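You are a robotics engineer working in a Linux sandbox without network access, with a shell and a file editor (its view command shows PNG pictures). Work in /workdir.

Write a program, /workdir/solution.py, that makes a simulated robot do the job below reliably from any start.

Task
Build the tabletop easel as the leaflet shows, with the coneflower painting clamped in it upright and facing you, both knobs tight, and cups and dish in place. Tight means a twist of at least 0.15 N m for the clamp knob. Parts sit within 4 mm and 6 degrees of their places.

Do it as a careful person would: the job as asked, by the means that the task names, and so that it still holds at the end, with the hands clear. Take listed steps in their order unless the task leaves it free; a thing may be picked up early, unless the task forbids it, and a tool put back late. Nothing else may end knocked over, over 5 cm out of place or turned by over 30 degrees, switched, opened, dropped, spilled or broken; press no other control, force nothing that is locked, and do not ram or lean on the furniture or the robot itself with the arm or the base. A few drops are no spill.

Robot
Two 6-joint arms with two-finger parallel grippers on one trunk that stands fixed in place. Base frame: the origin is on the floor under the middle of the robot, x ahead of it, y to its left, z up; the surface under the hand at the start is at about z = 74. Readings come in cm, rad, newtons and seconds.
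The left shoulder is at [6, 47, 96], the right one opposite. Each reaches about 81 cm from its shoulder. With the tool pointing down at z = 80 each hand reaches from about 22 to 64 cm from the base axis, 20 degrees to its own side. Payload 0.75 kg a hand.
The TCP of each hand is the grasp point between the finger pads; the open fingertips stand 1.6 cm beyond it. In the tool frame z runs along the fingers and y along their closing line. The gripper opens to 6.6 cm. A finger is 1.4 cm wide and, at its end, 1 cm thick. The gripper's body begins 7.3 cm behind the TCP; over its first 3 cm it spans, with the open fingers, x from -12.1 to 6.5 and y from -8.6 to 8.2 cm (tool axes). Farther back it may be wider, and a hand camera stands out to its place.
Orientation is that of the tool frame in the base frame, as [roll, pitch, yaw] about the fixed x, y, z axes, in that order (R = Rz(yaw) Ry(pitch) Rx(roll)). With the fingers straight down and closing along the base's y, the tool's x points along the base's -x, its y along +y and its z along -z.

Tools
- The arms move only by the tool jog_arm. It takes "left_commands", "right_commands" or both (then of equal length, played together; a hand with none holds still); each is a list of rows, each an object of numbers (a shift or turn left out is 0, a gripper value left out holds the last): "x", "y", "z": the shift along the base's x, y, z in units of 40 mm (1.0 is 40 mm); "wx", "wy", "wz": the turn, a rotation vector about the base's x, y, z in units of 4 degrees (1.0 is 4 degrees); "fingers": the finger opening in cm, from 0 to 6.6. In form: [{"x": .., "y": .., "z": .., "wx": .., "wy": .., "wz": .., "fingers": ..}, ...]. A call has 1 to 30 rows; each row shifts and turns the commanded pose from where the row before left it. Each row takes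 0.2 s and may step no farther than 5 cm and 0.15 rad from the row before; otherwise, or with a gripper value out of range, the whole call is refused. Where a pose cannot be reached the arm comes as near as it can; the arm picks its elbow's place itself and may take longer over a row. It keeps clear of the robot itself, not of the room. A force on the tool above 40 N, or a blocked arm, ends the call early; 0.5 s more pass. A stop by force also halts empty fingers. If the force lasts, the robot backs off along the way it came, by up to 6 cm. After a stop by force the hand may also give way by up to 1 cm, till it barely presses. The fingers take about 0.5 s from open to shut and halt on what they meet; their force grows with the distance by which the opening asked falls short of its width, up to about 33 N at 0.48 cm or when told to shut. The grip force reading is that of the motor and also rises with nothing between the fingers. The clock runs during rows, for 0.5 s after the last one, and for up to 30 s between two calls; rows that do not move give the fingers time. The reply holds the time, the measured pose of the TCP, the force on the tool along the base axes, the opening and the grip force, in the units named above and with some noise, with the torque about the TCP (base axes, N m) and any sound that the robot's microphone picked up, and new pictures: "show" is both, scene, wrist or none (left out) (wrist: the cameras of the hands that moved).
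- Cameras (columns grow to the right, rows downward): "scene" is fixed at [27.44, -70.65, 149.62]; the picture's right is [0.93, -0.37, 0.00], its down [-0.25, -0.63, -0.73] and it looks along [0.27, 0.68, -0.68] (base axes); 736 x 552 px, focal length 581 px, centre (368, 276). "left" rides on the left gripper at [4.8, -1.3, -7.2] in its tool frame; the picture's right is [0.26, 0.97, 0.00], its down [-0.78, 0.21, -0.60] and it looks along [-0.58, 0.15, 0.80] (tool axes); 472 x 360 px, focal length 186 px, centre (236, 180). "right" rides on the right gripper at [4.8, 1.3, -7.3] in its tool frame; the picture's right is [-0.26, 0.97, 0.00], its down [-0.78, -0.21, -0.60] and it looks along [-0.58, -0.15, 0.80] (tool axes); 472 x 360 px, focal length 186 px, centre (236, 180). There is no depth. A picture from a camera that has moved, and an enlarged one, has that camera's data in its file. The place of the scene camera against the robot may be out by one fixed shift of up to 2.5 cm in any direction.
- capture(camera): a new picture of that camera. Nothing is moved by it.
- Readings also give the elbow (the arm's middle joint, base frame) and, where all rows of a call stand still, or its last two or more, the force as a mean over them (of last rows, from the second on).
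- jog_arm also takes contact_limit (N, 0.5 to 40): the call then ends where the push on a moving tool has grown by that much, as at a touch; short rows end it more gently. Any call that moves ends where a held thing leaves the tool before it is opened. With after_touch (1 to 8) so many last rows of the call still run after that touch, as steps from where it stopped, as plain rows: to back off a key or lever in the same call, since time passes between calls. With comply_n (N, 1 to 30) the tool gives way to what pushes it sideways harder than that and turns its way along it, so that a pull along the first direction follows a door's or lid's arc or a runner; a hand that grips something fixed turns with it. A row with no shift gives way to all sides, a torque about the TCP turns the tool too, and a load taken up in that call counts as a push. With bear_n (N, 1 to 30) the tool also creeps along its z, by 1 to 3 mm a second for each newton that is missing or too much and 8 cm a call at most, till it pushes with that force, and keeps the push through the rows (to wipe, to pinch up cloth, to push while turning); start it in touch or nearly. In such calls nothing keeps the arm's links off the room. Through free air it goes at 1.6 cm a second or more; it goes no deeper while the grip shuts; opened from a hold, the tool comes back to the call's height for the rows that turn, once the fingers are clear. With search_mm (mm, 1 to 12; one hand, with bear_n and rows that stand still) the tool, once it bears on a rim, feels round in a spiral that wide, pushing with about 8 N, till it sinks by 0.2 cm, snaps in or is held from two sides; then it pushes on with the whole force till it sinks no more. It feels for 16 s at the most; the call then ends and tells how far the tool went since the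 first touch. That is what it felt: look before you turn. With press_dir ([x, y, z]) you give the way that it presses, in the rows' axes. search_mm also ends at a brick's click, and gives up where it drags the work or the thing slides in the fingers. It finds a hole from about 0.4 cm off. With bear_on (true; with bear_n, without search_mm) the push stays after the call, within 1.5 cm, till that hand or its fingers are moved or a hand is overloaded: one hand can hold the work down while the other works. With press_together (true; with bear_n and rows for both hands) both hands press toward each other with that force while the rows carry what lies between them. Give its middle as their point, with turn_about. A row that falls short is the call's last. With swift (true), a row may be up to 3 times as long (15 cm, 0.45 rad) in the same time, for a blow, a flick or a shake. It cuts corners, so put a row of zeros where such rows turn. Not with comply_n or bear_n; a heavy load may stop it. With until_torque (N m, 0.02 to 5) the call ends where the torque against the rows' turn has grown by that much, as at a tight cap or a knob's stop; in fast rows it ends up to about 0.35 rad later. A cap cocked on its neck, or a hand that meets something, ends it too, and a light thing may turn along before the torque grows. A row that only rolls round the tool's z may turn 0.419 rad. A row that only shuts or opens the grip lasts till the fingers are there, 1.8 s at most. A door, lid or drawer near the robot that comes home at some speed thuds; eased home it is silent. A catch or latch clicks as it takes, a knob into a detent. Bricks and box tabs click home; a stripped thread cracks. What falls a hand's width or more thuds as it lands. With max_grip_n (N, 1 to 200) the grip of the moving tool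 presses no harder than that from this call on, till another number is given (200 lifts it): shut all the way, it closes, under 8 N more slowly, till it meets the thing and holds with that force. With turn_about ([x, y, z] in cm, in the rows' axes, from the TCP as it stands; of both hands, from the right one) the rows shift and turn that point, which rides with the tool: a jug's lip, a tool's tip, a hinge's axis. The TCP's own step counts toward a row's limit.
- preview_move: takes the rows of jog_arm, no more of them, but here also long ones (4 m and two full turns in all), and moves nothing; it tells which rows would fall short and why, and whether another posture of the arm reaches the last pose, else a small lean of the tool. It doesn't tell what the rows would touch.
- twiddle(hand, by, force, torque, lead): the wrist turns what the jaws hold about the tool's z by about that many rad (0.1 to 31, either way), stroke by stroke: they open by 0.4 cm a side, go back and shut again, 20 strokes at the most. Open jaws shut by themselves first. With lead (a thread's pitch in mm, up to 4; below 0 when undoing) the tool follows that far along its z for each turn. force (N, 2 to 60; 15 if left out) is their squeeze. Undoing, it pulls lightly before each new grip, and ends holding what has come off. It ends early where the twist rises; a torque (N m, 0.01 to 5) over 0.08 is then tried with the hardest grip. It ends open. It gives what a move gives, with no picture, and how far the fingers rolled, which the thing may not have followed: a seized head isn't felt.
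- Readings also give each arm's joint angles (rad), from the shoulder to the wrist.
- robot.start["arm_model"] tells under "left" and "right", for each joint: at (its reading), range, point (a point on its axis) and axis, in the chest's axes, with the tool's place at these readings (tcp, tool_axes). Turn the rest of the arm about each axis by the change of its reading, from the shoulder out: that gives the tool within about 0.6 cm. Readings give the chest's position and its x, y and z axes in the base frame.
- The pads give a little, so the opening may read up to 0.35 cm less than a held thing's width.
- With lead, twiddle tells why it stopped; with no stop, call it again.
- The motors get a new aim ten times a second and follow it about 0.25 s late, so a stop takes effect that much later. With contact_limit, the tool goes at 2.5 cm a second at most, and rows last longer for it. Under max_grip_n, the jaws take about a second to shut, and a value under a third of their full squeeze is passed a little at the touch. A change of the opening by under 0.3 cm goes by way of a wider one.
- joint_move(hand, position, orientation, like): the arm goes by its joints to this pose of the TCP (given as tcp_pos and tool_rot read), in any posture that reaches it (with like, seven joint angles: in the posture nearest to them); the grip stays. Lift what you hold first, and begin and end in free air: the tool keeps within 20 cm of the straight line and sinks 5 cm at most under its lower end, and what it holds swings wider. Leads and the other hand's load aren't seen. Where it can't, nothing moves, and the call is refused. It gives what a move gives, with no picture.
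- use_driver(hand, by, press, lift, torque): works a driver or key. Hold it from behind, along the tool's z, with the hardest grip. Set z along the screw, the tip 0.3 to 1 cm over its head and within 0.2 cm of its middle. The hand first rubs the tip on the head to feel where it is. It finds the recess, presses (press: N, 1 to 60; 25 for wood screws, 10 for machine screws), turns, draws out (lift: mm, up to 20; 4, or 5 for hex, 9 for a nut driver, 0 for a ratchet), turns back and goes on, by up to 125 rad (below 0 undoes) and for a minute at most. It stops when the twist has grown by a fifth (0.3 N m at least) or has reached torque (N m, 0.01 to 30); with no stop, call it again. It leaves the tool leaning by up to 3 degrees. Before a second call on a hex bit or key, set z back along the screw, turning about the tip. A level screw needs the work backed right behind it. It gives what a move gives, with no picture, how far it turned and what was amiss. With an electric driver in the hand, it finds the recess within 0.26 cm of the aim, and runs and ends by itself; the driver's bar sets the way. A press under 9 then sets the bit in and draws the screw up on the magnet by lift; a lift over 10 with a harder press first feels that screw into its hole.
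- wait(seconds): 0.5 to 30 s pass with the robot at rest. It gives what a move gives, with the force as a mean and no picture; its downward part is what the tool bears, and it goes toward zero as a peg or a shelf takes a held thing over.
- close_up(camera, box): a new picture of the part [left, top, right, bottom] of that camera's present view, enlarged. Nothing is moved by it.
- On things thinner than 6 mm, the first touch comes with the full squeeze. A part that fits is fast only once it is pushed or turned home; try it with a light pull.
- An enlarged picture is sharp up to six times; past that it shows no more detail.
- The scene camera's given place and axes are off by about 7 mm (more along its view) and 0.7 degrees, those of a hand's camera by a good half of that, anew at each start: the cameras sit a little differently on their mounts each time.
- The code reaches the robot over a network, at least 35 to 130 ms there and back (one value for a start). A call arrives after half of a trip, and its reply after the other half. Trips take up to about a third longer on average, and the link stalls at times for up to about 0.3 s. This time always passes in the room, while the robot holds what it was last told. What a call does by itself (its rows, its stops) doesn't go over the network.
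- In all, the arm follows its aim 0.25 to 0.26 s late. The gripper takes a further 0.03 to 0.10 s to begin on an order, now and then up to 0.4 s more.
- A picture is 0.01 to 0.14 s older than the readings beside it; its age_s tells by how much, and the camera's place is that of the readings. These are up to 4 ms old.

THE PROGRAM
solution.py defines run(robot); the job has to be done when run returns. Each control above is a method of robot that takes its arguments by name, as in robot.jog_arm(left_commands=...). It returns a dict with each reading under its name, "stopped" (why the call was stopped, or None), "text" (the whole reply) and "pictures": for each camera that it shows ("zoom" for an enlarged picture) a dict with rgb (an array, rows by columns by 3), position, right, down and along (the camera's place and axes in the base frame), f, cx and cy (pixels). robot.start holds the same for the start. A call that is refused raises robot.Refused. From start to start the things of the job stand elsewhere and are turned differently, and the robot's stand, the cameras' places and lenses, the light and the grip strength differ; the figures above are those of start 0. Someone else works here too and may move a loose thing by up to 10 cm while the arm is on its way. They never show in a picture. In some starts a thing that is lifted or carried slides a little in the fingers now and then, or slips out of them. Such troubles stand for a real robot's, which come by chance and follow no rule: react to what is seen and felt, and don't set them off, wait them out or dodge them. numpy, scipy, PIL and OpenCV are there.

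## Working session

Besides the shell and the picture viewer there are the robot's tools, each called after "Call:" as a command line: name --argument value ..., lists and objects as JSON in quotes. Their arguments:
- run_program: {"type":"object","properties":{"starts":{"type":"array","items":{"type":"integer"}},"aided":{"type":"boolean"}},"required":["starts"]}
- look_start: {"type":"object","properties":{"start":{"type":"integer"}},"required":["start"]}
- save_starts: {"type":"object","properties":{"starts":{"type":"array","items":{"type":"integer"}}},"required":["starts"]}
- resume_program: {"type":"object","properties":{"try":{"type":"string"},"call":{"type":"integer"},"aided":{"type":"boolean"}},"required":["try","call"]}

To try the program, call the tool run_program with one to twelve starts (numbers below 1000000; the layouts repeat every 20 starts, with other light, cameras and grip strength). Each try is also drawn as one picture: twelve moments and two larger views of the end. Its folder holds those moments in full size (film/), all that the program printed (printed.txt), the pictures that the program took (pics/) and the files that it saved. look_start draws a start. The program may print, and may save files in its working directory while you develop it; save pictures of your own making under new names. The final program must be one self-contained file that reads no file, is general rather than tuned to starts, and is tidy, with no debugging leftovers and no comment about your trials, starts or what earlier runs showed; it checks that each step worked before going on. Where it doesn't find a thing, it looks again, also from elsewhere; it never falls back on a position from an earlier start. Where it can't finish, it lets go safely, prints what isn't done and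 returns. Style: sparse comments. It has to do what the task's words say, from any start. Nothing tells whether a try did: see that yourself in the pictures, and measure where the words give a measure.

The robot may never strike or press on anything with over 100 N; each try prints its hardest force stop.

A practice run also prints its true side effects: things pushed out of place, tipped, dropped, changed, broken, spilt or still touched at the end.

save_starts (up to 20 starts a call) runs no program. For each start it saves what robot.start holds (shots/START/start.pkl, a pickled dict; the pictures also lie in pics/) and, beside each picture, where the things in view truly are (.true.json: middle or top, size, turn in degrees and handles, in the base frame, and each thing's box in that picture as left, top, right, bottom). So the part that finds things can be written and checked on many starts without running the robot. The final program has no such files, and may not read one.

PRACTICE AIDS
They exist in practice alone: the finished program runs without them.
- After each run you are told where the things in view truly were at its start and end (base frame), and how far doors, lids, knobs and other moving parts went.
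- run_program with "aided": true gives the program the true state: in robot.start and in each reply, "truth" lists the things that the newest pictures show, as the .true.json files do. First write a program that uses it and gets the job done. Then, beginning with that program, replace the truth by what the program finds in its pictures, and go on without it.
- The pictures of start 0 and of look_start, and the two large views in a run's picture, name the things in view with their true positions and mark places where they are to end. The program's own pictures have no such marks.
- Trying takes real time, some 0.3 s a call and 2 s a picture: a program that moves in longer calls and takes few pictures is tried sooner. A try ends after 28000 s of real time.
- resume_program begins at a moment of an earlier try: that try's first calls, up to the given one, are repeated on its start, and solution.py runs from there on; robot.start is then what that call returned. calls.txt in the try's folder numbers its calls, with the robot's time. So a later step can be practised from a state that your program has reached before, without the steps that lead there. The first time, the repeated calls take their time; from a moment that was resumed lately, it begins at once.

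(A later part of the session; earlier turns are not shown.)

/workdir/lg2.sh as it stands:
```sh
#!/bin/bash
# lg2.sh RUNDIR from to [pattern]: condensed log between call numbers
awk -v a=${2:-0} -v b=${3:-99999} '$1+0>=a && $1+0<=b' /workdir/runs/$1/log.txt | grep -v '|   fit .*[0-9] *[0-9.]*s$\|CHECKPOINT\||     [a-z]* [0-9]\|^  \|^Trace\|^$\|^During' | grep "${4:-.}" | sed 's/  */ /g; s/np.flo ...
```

```bash
cd /workdir && W=130 ./lg2.sh 023_start19 430 700 | grep -v "SITE\|STEP\|CHECK\|PLAN" | head -40; ls runs/023_start19/d | grep png | sed 's/.png//' | sort -n | awk '$1>370 && $1<500' | tr '\n' ' '
```

```text
430 747| SHOVE painting 7.0 left [53.85 54.95 74.83] [54.23 49.17 75.3 ]
441 766| hold left [0. 7.46 9.65] z [ 0. -0.87 -0.5 ] y [-1. -0. 0.] q [ 0.81 0.45 2.53 -1.73 1.05 -1.73]
450 782| closing, off by [ 0.46 -0.23 -0.08] [-8.1 0.3 6.7]
451 784| gap 0.00 for 0.40
453 787| MISHAP the painting was not gripped
460 798| hold left [ 0. -6. 10.2] z [ 0. -0.5 -0.87] y [1. 0. 0.] q [ 0.52 0.95 1.25 -1.13 1.29 0.6 ]
471 820| closing, off by [-0.39 0.42 -0.58] [-9.5 -1.5 6.7]
472 822| gap 0.00 for 0.40
474 825| MISHAP the painting was not gripped
484 844| SHOVE painting 7.2 left [59.16 44.05 75.3 ] [59.7 47.41 75.3 ]
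493 861| STOP stopped in row 4 (left hand): the force on the tool passed its limit at 40 N (the readings are from after the stop);
493 861| MISHAP stopped in row 4 (left hand): the force on the tool passed its limit at 40 N (the readings are from after the stop
517 892| hold left [ 0. -6. 10.2] z [ 0. -0.5 -0.87] y [-1. -0. 0.] q [ 0.45 1.05 1.04 -1.05 1.42 -2.61]
532 940| closing, off by [ 0.61 -0.66 -1.05] [-10.8 0.6 6.3]
533 941| gap 0.00 for 0.40
535 944| MISHAP the painting was not gripped
546 966| SHOVE painting 7.3 left [59.28 43.37 75.29] [60.06 46.67 75.3 ]
552 978| STOP stopped in row 5 (left hand): the force on the tool passed its limit at 40 N (the readings are from after the stop);
552 978| MISHAP stopped in row 5 (left hand): the force on the tool passed its limit at 40 N (the readings are from after the stop
562 992| SHOVE painting 7.3 left [59.28 43.36 75.3 ] [60.06 46.67 75.3 ]
574 1010| hold left [ 0. 4.71 10.41] z [ 0. -0.71 -0.71] y [1. 0. 0.] q [ 0.63 0.77 1.65 -1.12 1.29 0.84]
584 1026| closing, off by [-0.27 0.35 -0.43] [-9.3 -2.1 7.1]
585 1027| gap 0.00 for 0.40
587 1030| MISHAP the painting was not gripped
611 1063| hold left [ 0. -4.5 10.2] z [ 0. -0.5 -0.87] y [-1. -0. 0.] q [ 0.46 1.05 1.04 -1.07 1.4 -2.62]
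625 1103| closing, off by [ 0.3 -0.44 -0.64] [-13. -2.4 6.6]
626 1104| gap 0.29 for 0.40
629 1107| hold left [ 0.05 -4.1 11.72] z [-0.06 -0.49 -0.87] y [-1. -0.01 0.08] q [ 0.31 0.98 1.07 -1.12 1.31 -2.72]
629 1107| to [ 0. -7.2 5.5] z [0. 1. 0.] y [-1. 0. -0.]
630 1110| STOP stopped in row 1 (left hand): the held thing left the tool; the commanded pose is now the measured one
630 1110| MISHAP stopped in row 1 (left hand): the held thing left the tool; the commanded pose is now the measured one
642 1129| SHOVE painting 50.0 left [61.79 41. 75.3 ] [54.96 39.45 75.3 ]
658 1155| SHOVE painting 7.6 left [54.95 39.37 75.32] [53.09 47.35 75.3 ]
668 1174| hold left [ 0. -1.5 10.2] z [ 0. -0.26 -0.97] y [1. 0. 0.] q [ 0.67 0.75 1.7 -1.07 1.32 0.89]
677 1188| closing, off by [ 0.02 0.12 -0.02] [ 5. 3.1 -5.8]
678 1190| gap 0.42 for 0.40
681 1192| hold left [-0.01 -1.14 11.4 ] z [ 0.01 -0.29 -0.96] y [1. 0. 0.01] q [ 0.48 0.64 1.76 -1.18 1.24 0.8 ]
691 1217| sight 5 doubt 0.039 off [ 0.32 -0.21 1.62] [ 0.38 -0.21 1.67] [-0.25 -0.76 0.34]
698 1222| sight 5 doubt 0.036 off [0.1 0.07 0.5 ] [0.06 0.07 0.49] [ 0.09 -0.26 -0.19]
374 375 376 378 379 380 385 386 387 389 390 391 396 397 398 400 401 402 407 408 409 411 412 413 417 418 419 421 422 423 428 429 430 432 433 434 439 440 441 443 444 445 447 448 458 459 460 462 463 464 466 467 478 479 480 482 483 484 486 487 488 497 498 499 
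```

```bash
cd /workdir; wc -l src/*.py; cat build.sh; ls
```

```text
   346 src/a_geom.py
    94 src/b_parts.py
   217 src/c_vision.py
   182 src/d_find.py
   306 src/e_arm.py
   266 src/f_bench.py
   619 src/g_handling.py
   324 src/h_build.py
    11 src/x_run.py
  2365 total
#!/bin/bash
# build.sh            -> final solution ; build.sh main.py [extra line] -> dev build
cd /workdir
if [ -z "$1" ]; then cat src/[a-x]_*.py | grep -v "#DEV" > solution.py; else
{ echo 'import os as _o; _o.environ["OMP_NUM_THREADS"]=_o.environ["OPENBLAS_NUM_THREADS"]="1"'; cat src/[a-x]_*.py devtail.py; echo "$2"; cat $1; } > solution.py; fi
python -m py_compile solution.py
__pycache__
build.sh
cal.pkl
dev.py
devtail.py
dims.py
ed.py
exp1.py
exp2.py
exp3.py
exp4.py
exp5.py
exp6.py
exp_cal.py
fake.py
lg.sh
lg2.sh
mont.py
off.py
old
pics
runs
shots
show.py
solution.py
src
start0
t1.py
t10.py
t11.py
t12.py
t13.py
t2.py
t20.py
t21.py
t22.py
t23.py
t24.py
t25.py
t26.py
t27.py
t3.py
t30.py
t31.py
t32.py
t33.py
t4.py
t5.py
t6.py
t7.py
t8.py
t9.py
v
```

```bash
cd /workdir; cat src/h_build.py src/x_run.py; cat devtail.py exp4.py
```

```text
# ---------------------------------------------------------------- the easel

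def corner_first(x, y):
    """A track on which a foot dips its corner (x, y) into the socket, finds both walls and straightens up."""
    corner, way = np.array((x, y, 0)), np.sign((x, y, 0))
    steps = ((-0.2, 0.2, 20), (-0.2, -0.3, 20), (0.15, -0.4, 20), (0.2, -0.45, 13), (0.2, -0.5, 6), (0.15, -0.6, 1), (0, -1.2, 0))
    return [pose(across * way + down * Z) @ turn(np.cross(Z, way), lean, corner) for across, down, lean in steps]


CORNERS_FIRST = np.array([corner_first(0.69 * a, 0.99 * b) for a in SIDES for b in SIDES])
LEDGE_Z, RAIL_TOP = PEG_HOLE + 0.7, SHOULDER + 1.2
PITCH, HOME = 0.1, 0.25
HEIGHTS = {'ledge': LEDGE_Z, 'clamp': LEDGE_Z + 12.6, 'rail': SHOULDER}
ORDER = (('upright', 1), ('upright', -1), ('peg', 1), ('peg', -1), ('ledge', 0), ('painting', 0), ('clamp', 0), ('rail', 0),
         ('knob', 1), ('knob', -1), ('dish', 0), ('cup', 1), ('cup', -1))
EASEL = Shape([box((-9.7, 9.7), (-10.5, 10.5), (0, 6)), apply(FRAME, bar((-2, 1.6), (0, RAIL_TOP + 1.6))),
               apply(FRAME, bar((-3.7, 0), (6, 9.5)))], step=None)


class Builder(Hands):
    def __init__(self, robot):
        super().__init__(robot)
        self.outline = Body('easel', EASEL, parent=self.base)

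    def placed(self, *names):
        return [p for p in self.parts if p.name in names and p.placed]

    def occupant(self, name, side):
        return next((p for p in self.placed(name) if p.side == side), None)

    def post(self, side):
        """The frame of an upright, or of where it is to stand."""
        upright = self.occupant('upright', side)
        return upright.T if upright else self.outline.T @ FRAME @ shift(y=side * SPAN)

    def easel(self):
        left, right = self.post(1), self.post(-1)
        return pose((left + right)[:3, 3] / 2, facing((left + right)[:3, 2], apply(left, Z * SHAFT) - apply(right, Z * SHAFT)))

    def place(self, name, side):
        base, posts, slots = self.base, self.placed('upright'), [(0, s * SPAN, 0) for s in SIDES]
        ledge, rail = self.occupant('ledge', 0), self.occupant('rail', 0)
        if name == 'upright':
            return Place(lambda: self.outline.T @ FRAME @ shift(y=side * SPAN), SOCKET, [base], entries=CORNERS_FIRST)
        if name == 'peg':
            return Place(lambda: self.post(side) @ shift(-0.69, 0, PEG_HOLE) @ turn(Y, -90), 2, posts + [base], [(0, 0, -2)])
        if name in HEIGHTS:
            top, above = (STUD, 1.5) if name == 'rail' else (SHOULDER, 3.1)
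            return Place(lambda: self.easel() @ shift(z=HEIGHTS[name]), top - HEIGHTS[name], posts, slots, above=above)
        if name == 'painting':
            return Place(lambda: pose(apply(ledge.T if ledge else self.easel() @ shift(z=LEDGE_Z), (-1.05, 0, 1.6)),
                                      (self.easel() @ turn(Y, -5))[:3, :3]), 0.68, self.placed('ledge') + posts, slots, above=1.5)
        if name == 'knob':
            def seat():
                return apply(inv(self.post(side)) @ rail.T, (0, 0, 1.2))[2] if rail else RAIL_TOP
            return Thread(lambda: self.post(side) @ shift(z=seat()), STUD - RAIL_TOP, posts + self.placed('rail'))
        return Place(lambda: self.outline.T @ shift(-6.365, 7.21 * side, PLATE - 0.7), 0.7, [base])

    def choose(self, name, side):
        """The part to use for a place: the one in hand, the one on its way in, or the one on that side."""
        for attempt in range(4):
            parts, place = [p for p in self.parts if p.name == name and not p.placed], self.place(name, side)
            if parts:
                return min(parts, key=lambda p: (not p.held, not self.engaged(p, place), -side * p.centre[1]))
            self.hunt()
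        raise Mishap('no %s was found' % name)

    def site_base(self):
        """Turns the base on the board till it faces the robot; once it bears parts, only if it is far off."""
        for _ in range(6):
            self.choose('base', 0) if not self.base.found else None
            goal, slack = self.board.T @ shift(-5.65, 0, 0), 3 if self.placed('upright') else 1
            degrees = heading(inv(goal) @ self.base.T)
            log('SITE',*apart(goal,self.base.T)) #DEV
            self.base.placed = abs(degrees) < 4 * slack and apart(goal, self.base.T)[0] < 2 + slack
            if self.base.placed:
                return
            self.empty_hands()
            turns = goal @ shift(y=-0.7 * (abs(degrees) > 15)) @ turn(Z, np.linspace(degrees, 0, 2 + int(abs(degrees) / 15)))
            poses = np.concatenate([[self.base.T], turns, [goal]])
            for count in range(len(poses), 2, -2):
                arm = self.seize(self.base, poses[:count], all_holds('base'))
                if arm:
                    break
            else:
                self.base.placed = abs(degrees) < 25
                if self.base.placed:
                    return
                break
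            self.carry(arm, shift(z=0.15) @ poses[1:count], 1)
            arm.target = None
            arm.settle(poses[count - 1] @ inv(self.base.local), 0.2, tries=2)
            self.let_go(arm)
            self.unsettle(self.base, 0.5)
            self.identify(arm, self.base)
            self.survey()
        raise Mishap('the base cannot be turned to face the robot')

    def free(self, part):
        """Sees to it that the part can be picked up."""
        for attempt in range(7):
            if self.ease(part) < np.inf:
                return
            if not attempt:
                self.inspect(part)
                continue
            for other in self.parts:
                if other not in (part, self.base) and not other.placed and norm(other.centre - part.centre) < 22:
                    other.found = False
                    helps = self.ease(part) < np.inf
                    other.found = True
                    if helps and other.name != 'painting' and self.ease(other) < np.inf:
                        log('IN THE WAY',other.name) #DEV
                        self.fetch(other, self.place(other.name, 1), aside=True)
                        break
            else:
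                self.shove(part)

    def make_room(self):
        """Sets aside the parts that the easel would stand on or put out of reach."""
        self.site_base()
        for part in sorted(self.parts, key=lambda p: not p.held):
            if not part.placed and part.name not in ('upright', 'painting'):
                self.free(part)
                balls = part.shape.balls()
                if (part.held or self.ease(part, more=[self.outline]) > self.ease(part) + 2
                        or clearance(apply(part.T, balls[:, :3]), balls[:, 3], [self.outline]) < 0):
                    log('ASIDE',part.name) #DEV
                    self.fetch(part, self.place(part.name, 1), aside=True)

    def hold_down(self, arm, others):
        """Presses the base onto the board with the shut fingertips, from where they keep clear of the other bodies."""
        ways = unit(RANDOM.normal(size=(900, 3)) * 0.45 - Z)
        R = rot(ways * RANDOM.uniform(-np.pi, np.pi, (900, 1))) @ swing(Z, ways)
        points = apply(self.base.T, RANDOM.choice(box((-6.365,), (-7.21, 0, 7.21), (PLATE + 0.4,)), 900))
        tips = box((-0.7, 0.7), (-1, 1), (1.6,)) @ R.swapaxes(1, 2)
        T = pose(points - np.c_[tips[..., :2].mean(1), tips[..., 2].min(1)], R)
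        cost, q = arm.reach(T[:, None] @ shift(z=np.array((-6, -3, 0))), 0, self.scenery(None) + others, 0.1)
        cost += 2 * (1 + ways[:, 2]) + 8 / np.maximum(arm.room(q[:, -1], 0, others), 0.1)
        if np.nanmin(cost) == np.inf:
            raise Mishap('there is no way to hold the easel down')
        best = np.nanargmin(cost)
        self.travel(arm, q[best, 0], 0)
        arm.slide(T[best])
        arm.settle(T[best], 0.25, tries=2)
        arm.slide(shift(z=-1.9) @ T[best], 0.7, pressing=True)
        log('   holding down',arm.name,ways[best],arm.T[2,3]-T[best,2,3],arm.force) #DEV

    def screw_on(self, arm, knob, place):
        self.line_up(arm, knob, place, shift(z=0.25))
        self.carry(arm, place.pose(place.depth - 0.5))
        self.carry(arm, place.pose(place.depth - 0.5) @ turn(Z, np.arange(-10, -61, -10)), 1.5)
        self.sight(knob, place)
        log('   on stud',offset(inv(place.pose())@knob.T),arm.force) #DEV
        if not self.engaged(knob, place):
            raise Mishap('the knob is not on its stud')

    def tighten(self, knob, place):
        """Turns the knob by strokes from the side till it sinks no more and the fingers slip on it."""
        holds, out = all_holds('knob'), self.short(knob, place)
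        holds = holds.only((holds.width > 2) & (holds.G[:, 0, 2, 2] < -0.4))
        options = [(*self.steering(knob, place.pose(out) @ turn(Z, np.linspace(0, -d, 2 + d // 20)), holds), d)
                   for d in (150, 120, 90, 60, 45)]
        cost, arm, G, width, q, degrees = min(options, key=lambda option: option[0] + 400 / option[-1])
        if cost == np.inf:
            raise Mishap('the knob cannot be turned')
        log('   strokes',arm.name,degrees,G[:3,2]) #DEV
        stroke, heights = turn(Z, np.linspace(0, -degrees, 13)) @ G, []
        self.park(arm.other)
        self.travel(arm, q, width + WIDER)
        self.hold_down(arm.other, [body for angles in arm.line(place.pose(out) @ stroke)[::8] for body in arm.bodies_at(angles)])
        for _ in range(14):
            self.unsettle(knob, 0.1)
            self.unsettle(self.base, 0.1)
            self.sight(knob, place)
            heights.append(self.short(knob, place))
            log('   HEIGHT %.3f'%heights[-1],'easel',(inv(self.board.T)@self.base.T)[:2,3],'%.1f'%heading(self.base.T),[(t['yaw'],t['centre'][2]) for t in self.robot.truth or () if t['name']=='clamp knob' and norm(t['centre']-knob.centre)<6]) #DEV
            if len(heights) > 1 and heights[-2] - heights[-1] < 0.35 * PITCH and (heights[-1] < 0.15 or len(heights) > 2):
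                break
            for _ in range(int(np.ceil(360 / degrees))):
                T = place.pose(heights[-1] - PITCH / 2) @ stroke
                arm.slide(T[0])
                arm.settle(T[0], 0.18, PAD, tries=2)
                arm.grip(0)
                arm.slide(pose(-0.1 * knob.T[:3, 2]) @ T[1:], 3, pressing=True)
                log('   STROKE',offset(inv(T[-1])@arm.T),arm.force,'twist %.2f'%(arm.torque@knob.T[:3,2]),'roll %.2f'%(arm.torque@arm.T[:3,2]),'gap %.2f'%arm.gap) #DEV
                arm.target = None
                arm.grip(width + WIDER)
                arm.slide(T[::-1] @ shift(z=-1), 3.5)
                if self.robot.truth and heights[-1]<.2: self.snap(arm); log('     yaw',[t['yaw'] for t in self.robot.truth if t['name']=='clamp knob' and norm(t['centre']-knob.centre)<6]) #DEV
        arm.slide(arm.T @ shift(z=-5))
        arm.other.target = None
        arm.other.slide(shift(z=1.5) @ arm.other.T @ shift(z=np.array((0, -5))))
        if heights[-1] > 0.15:
            raise Mishap('the knob does not go down on its stud')

    def fit_part(self, name, side):
        self.site_base()
        part, place, arm = self.choose(name, side), self.place(name, side), None
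        log('STEP',name,side) #DEV
        try:
            if part.held or not self.engaged(part, place):
                self.free(part)
                arm = self.fetch(part, place)
                self.bring(arm, part, place)
                self.check_hold(arm)
                self.watch(arm.other, place)
                self.sight(part, place)
                (self.screw_on if name == 'knob' else self.put_in)(arm, part, place)
            elif name != 'knob' and self.short(part, place) > HOME:
                self.square(part, place)
                arm = self.seize(part, place.pose(np.linspace(self.short(part, place), 0, 5)), all_holds(name))
            if arm and name != 'knob':
                self.press_home(arm, part, place)
                self.carry(arm, place.pose(-0.1))
        except Mishap:
            if part.held and self.engaged(part, place, 1):
                arm = self.holder(part)
                arm.target = None
                arm.slide(pose(place.pose()[:3, 2] * (place.depth + 1.5 - self.short(part, place))) @ arm.T, 1)
            raise
        if arm:
            self.release(arm, part, place)
        if name == 'knob' and self.engaged(part, place):
            self.tighten(part, place)
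        if not self.engaged(part, place) or self.short(part, place) > HOME:
            raise Mishap('the %s is not home' % name)
        self.belief.attach(part, self.base)
        part.placed, part.side = True, side
        checkpoint('in_%s%d'%(part.name,self.kit.index(part))) #DEV

    def guesses(self, part):
        """Poses in which a missing part may be sitting in the easel."""
        todo = [step for step in ORDER if not self.occupant(*step)]
        places = [self.place(*step) for step in todo if step[0] == part.name == todo[0][0] and self.base.placed]
        return [place.pose(out) for place in places for out in np.arange(0, place.depth + 0.1, 0.6 + place.depth / 12)]

    def check_easel(self):
        """Looks at the parts that were put in; those that are no longer home count as not placed."""
        parts = [p for p in self.parts if p.placed and p is not self.base]
        if not parts or not self.base.found:
            return
        points = np.vstack([p.corners for p in parts])
        for arm in self.arms:
            way = unit(points.mean(0) - arm.shoulder.T[:3, 3] * (1, 0.4, 1))
            self.travel(arm, self.vantage(arm, points, 26, way))
        for part in parts:
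            views, place = self.views(self.arms, part.corners), self.place(part.name, part.side)
            self.unsettle(part, 0.1)
            self.fit(views, place.sight + [part], 0.55)
            share = self.borne_out(views, part)
            log('   CHECK',part.name,share,offset(inv(place.pose())@part.T)*(1,1,1,57,57,57)) #DEV
            if share is not None and share < 0.4:
                part.found = part.placed = False
            elif not self.engaged(part, place, 0.6) or self.short(part, place) > HOME + 0.1:
                part.placed = False

    def empty_hands(self):
        for arm in self.arms:
            if arm.held:
                self.fetch(arm.held, self.place(arm.held.name, 1), aside=True)

    def recover(self):
        """Finds out how things stand after a mishap."""
        for arm in self.arms:
            arm.target = None
            if arm.held is self.base:
                self.let_go(arm)
            if arm.held:
                arm.grip(0)
                if arm.gap < 0.6 * (arm.width - 0.1) - 0.05:
                    arm.held.found, arm.held.parent, arm.held = False, None, None
            if not arm.held:
                arm.grip(arm.gap + 1)
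        self.survey()

    def build(self):
        """Takes the steps in their order, and tries again after a mishap as long as there is headway."""
        surveyed = roomy = False
        mishaps, best = 0, 0
        while True:
            todo = [step for step in ORDER if not self.occupant(*step)]
            if len(ORDER) - len(todo) > best:
                mishaps, best = 0, len(ORDER) - len(todo)
            try:
                if not surveyed:
                    self.get_bearings()
                    checkpoint('seen') #DEV
                    surveyed = True
                elif self.shaken:
                    self.recover()
                    if mishaps % 3 == 0:
                        self.empty_hands()
                        self.check_easel()
                    self.shaken = False
                elif not roomy:
                    self.make_room()
                    roomy = True
                elif todo:
                    self.fit_part(*todo[0])
                else:
                    self.site_base()
                    self.check_easel()
                    if all(self.occupant(*step) for step in ORDER):
                        return
                    raise Mishap('a part has come out of its place')
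            except (Mishap, self.robot.Refused) as trouble:
                log('MISHAP',str(trouble)[:200]) #DEV
                mishaps, self.shaken = mishaps + 1, True
                roomy = roomy or mishaps > 4
                if mishaps > 9:
                    raise Mishap(str(trouble))

    shaken = False

    def withdraw(self):
        """Sets down what is still held and takes the hands clear."""
        for action in (self.empty_hands, *[functools.partial(self.park, arm) for arm in self.arms]):
            try:
                action()
            except (Mishap, self.robot.Refused) as trouble:
                print('While taking the hands clear:', trouble)


def run(robot):
    builder = Builder(robot)
    try:
        builder.build()
    except Mishap as trouble:
        print('Stopped because %s. Not done:' % trouble, ', '.join(step[0] for step in ORDER if not builder.occupant(*step)))
    else:
        print('The easel is built.')
    builder.withdraw()


# ======== dev tail
import pickle as _pk, time as _time, glob as _glob, os as _os
_LOG=sys.stdout if globals().get('OFFLINE') else open('log.txt','w',buffering=1); _CALLS=[0,0.0]; _BENCH=[None]; _PIC={}
_MOV=sys.stdout if globals().get('OFFLINE') else open('moves.txt','w',buffering=1)
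np.set_printoptions(precision=2,suppress=True,linewidth=200)
def log(*a): print('%d %.0f|'%tuple(_CALLS),*a,file=_LOG)
def _state(b):
    allb=list(b.belief.slots)+[b.board]
    def ref(x): return None if x is None else allb.index(x)
    return dict(P=b.belief.P.copy(),
        bodies=[dict(name=x.name,local=x.local,parent=ref(x.parent),q=getattr(x,'q',None),trim=getattr(x,'trim',None),extra={k:v for k,v in vars(x).items() if isinstance(v,(int,float,str,bool,np.floating,np.bool_,np.integer)) and k!='name'}) for x in allb],
        arms=[dict(aim=a.aim,home=a.home,gap=a.gap,held=ref(a.held),extra={k:v for k,v in vars(a).items() if k in('width','target','closing')}) for a in b.arms],call=_CALLS[0],
        extra={k:v for k,v in vars(b).items() if k in('done','stage')})
def _load(b,s):
    allb=list(b.belief.slots)+[b.board]
    for x,d in zip(allb,s['bodies']):
        x.local=d['local']; x.parent=None if d['parent'] is None else allb[d['parent']]; vars(x).update(d['extra'])
        if d['q'] is not None: x.q=d['q']; x.trim=d['trim']; x.move(np.zeros(12))
    if s['P'] is not None: b.belief.P=s['P'].copy()
    vars(b).update(s.get('extra',{}))
    for a,d in zip(b.arms,s['arms']):
        a.aim=d['aim']; a.home=d['home']; a.held=None if d['held'] is None else allb[d['held']]; vars(a).update(d['extra'])
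        T=a.root@joint_frames(a.q)[6]; a.read({a.name+'_tcp_pos':T[:3,3],a.name+'_tool_rot':Rotation.from_matrix(T[:3,:3]).as_euler('xyz'),a.name+'_joint angles':np.insert(a.q*a.signs,2,0),a.name+'_finger_gap':d['gap'],a.name+'_force':[0,0,0]})
    return allb
TN={'easel base':'base','easel upright':'upright','easel ledge':'ledge','stop peg':'peg','water cup':'cup','coneflower painting':'painting','top clamp':'clamp','head rail':'rail','porcelain dish':'dish','clamp knob':'knob'}
def versus(b,truth):
    tb=[t for t in truth if t['name']=='easel board']
    if not tb: return
    W=b.board.T@inv(shift(*tb[0]['centre'][:2],BOARD_Z)@turn(Z,tb[0]['yaw']+90))
    for p in b.kit:
        c=[(norm(apply(W,t['centre'])-p.centre),t) for t in truth if TN.get(t['name'])==p.name]
        if not p.found: log('VS',p.name,'MISSING')
        elif c: e,t=min(c,key=first); log('VS %-8s'%p.name,'err',p.centre-apply(W,t['centre']),'up',p.T[2,:3],'tilt',t['tilt'],'yaw %.0f %.0f'%(heading(p.T),t['yaw']+90),'BAD' if e>.35 else '')
def checkpoint(tag):
    _pk.dump(dict(_state(_BENCH[0]),pictures=_BENCH[0].robot.start['pictures']),open('ck_%s.pkl'%tag,'wb')); log('CHECKPOINT',tag,'cpu %.0f'%_time.process_time())
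class _Robot:
    def __init__(s,r): s.r=r; s.start=r.start; s.Refused=r.Refused; s.truth=r.start.get('truth'); s.n=0; _os.makedirs('d',exist_ok=True)
    def __getattr__(s,name):
        def call(**k):
            o=getattr(s.r,name)(**k); _CALLS[0]+=1; _CALLS[1]=o.get('time_s',_CALLS[1]); s.last=o
            if 'left_joint angles' in o and _BENCH[0]:
                print(_CALLS[0],name,*[(a.name[0],(np.delete(o[a.name+'_joint angles'],2)*a.signs).round(2).tolist(),a.aim.round(2).tolist(),o[a.name+'_force'],o[a.name+'_finger_gap']) for a in _BENCH[0].arms if a.name+'_commands' in k],o['text'][:300].split('time_s')[0].replace('\n',' '),file=_MOV)
            if o.get('truth'): s.truth=o['truth']
            if o.get('stopped'): log('STOP',o['stopped'][:200])
            t=o.get('text','')
            for w in ('sound','thud','click','crack'):
                if w in t: log('SOUND',[l for l in t.split('\n') if w in l][0][:150]); break
            for cam,p in (o.get('pictures') or {}).items():
                n=_CALLS[0]; p['call']=n; cv2.imwrite('d/%d.png'%n,np.asarray(p['rgb'])[...,::-1],[cv2.IMWRITE_PNG_COMPRESSION,1])
                st=_state(_BENCH[0]); st['P']=st['P']
                _pk.dump(dict(meta={a:b for a,b in p.items() if a!='rgb'},cam=k.get('camera',cam),state=st,truth=o.get('truth')),open('d/%d.pkl'%n,'wb'))
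            return o
        return call
_vi=View.__init__
def _vinit(s,p,*a,**k): _vi(s,p,*a,**k); s.call=p.get('call',0)
View.__init__=_vinit
_fit=fit
def fit(belief,views,bodies,blockers,least=0.45):
    T0=[b.T for b in bodies]; t=_time.process_time(); r=_fit(belief,views,bodies,blockers,least); b=bodies[-1]
    log('  fit',[v.call for v in views],'+'.join(x.name for x in bodies) if len(bodies)<4 else 'many','%.2f n%d'%r,'moved %.2f %.1f'%apart(T0[-1],b.T),'' if r[0]>=least else 'REJECT','%.2fs'%(_time.process_time()-t))
    if _BENCH[0] is not None and views and not globals().get('OFFLINE'):
        st=_state(_BENCH[0]); st['P']=None
        for v in views: _pk.dump(st,open('d/%d.after'%v.call,'wb'))
    return r
_bi=Bench.__init__
def _binit(s,r): _BENCH[0]=s; _bi(s,r)
Bench.__init__=_binit

def resumed(robot,ck,cls):
    s=_pk.load(open('/workdir/runs/'+ck+'.pkl','rb')); now=robot.start
    robot=_Robot(robot); st=_pk.load(open('/workdir/shots/%d/start.pkl'%(int(ck.split('start')[1].split('/')[0])%20),'rb'))
    robot.start=dict(st,pictures=s.get('pictures',st['pictures'])); b=cls(robot); _load(b,s); _CALLS[0]=s['call']
    if 'left_tcp_pos' in now:
        for a in b.arms: a.read(now)
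    return b
def guarded(f):
    import traceback
    try: f()
    except Exception: log(traceback.format_exc()); print('EXC',traceback.format_exc()[-300:])
_run=run
def run(robot):
    global ORDER
    n=int(_os.getcwd().split('start')[-1])
    if n in STEPS_: ORDER=STEPS_[n]; Builder.make_room=lambda s:s.site_base()
    guarded(lambda:_run(_Robot(robot)))
```

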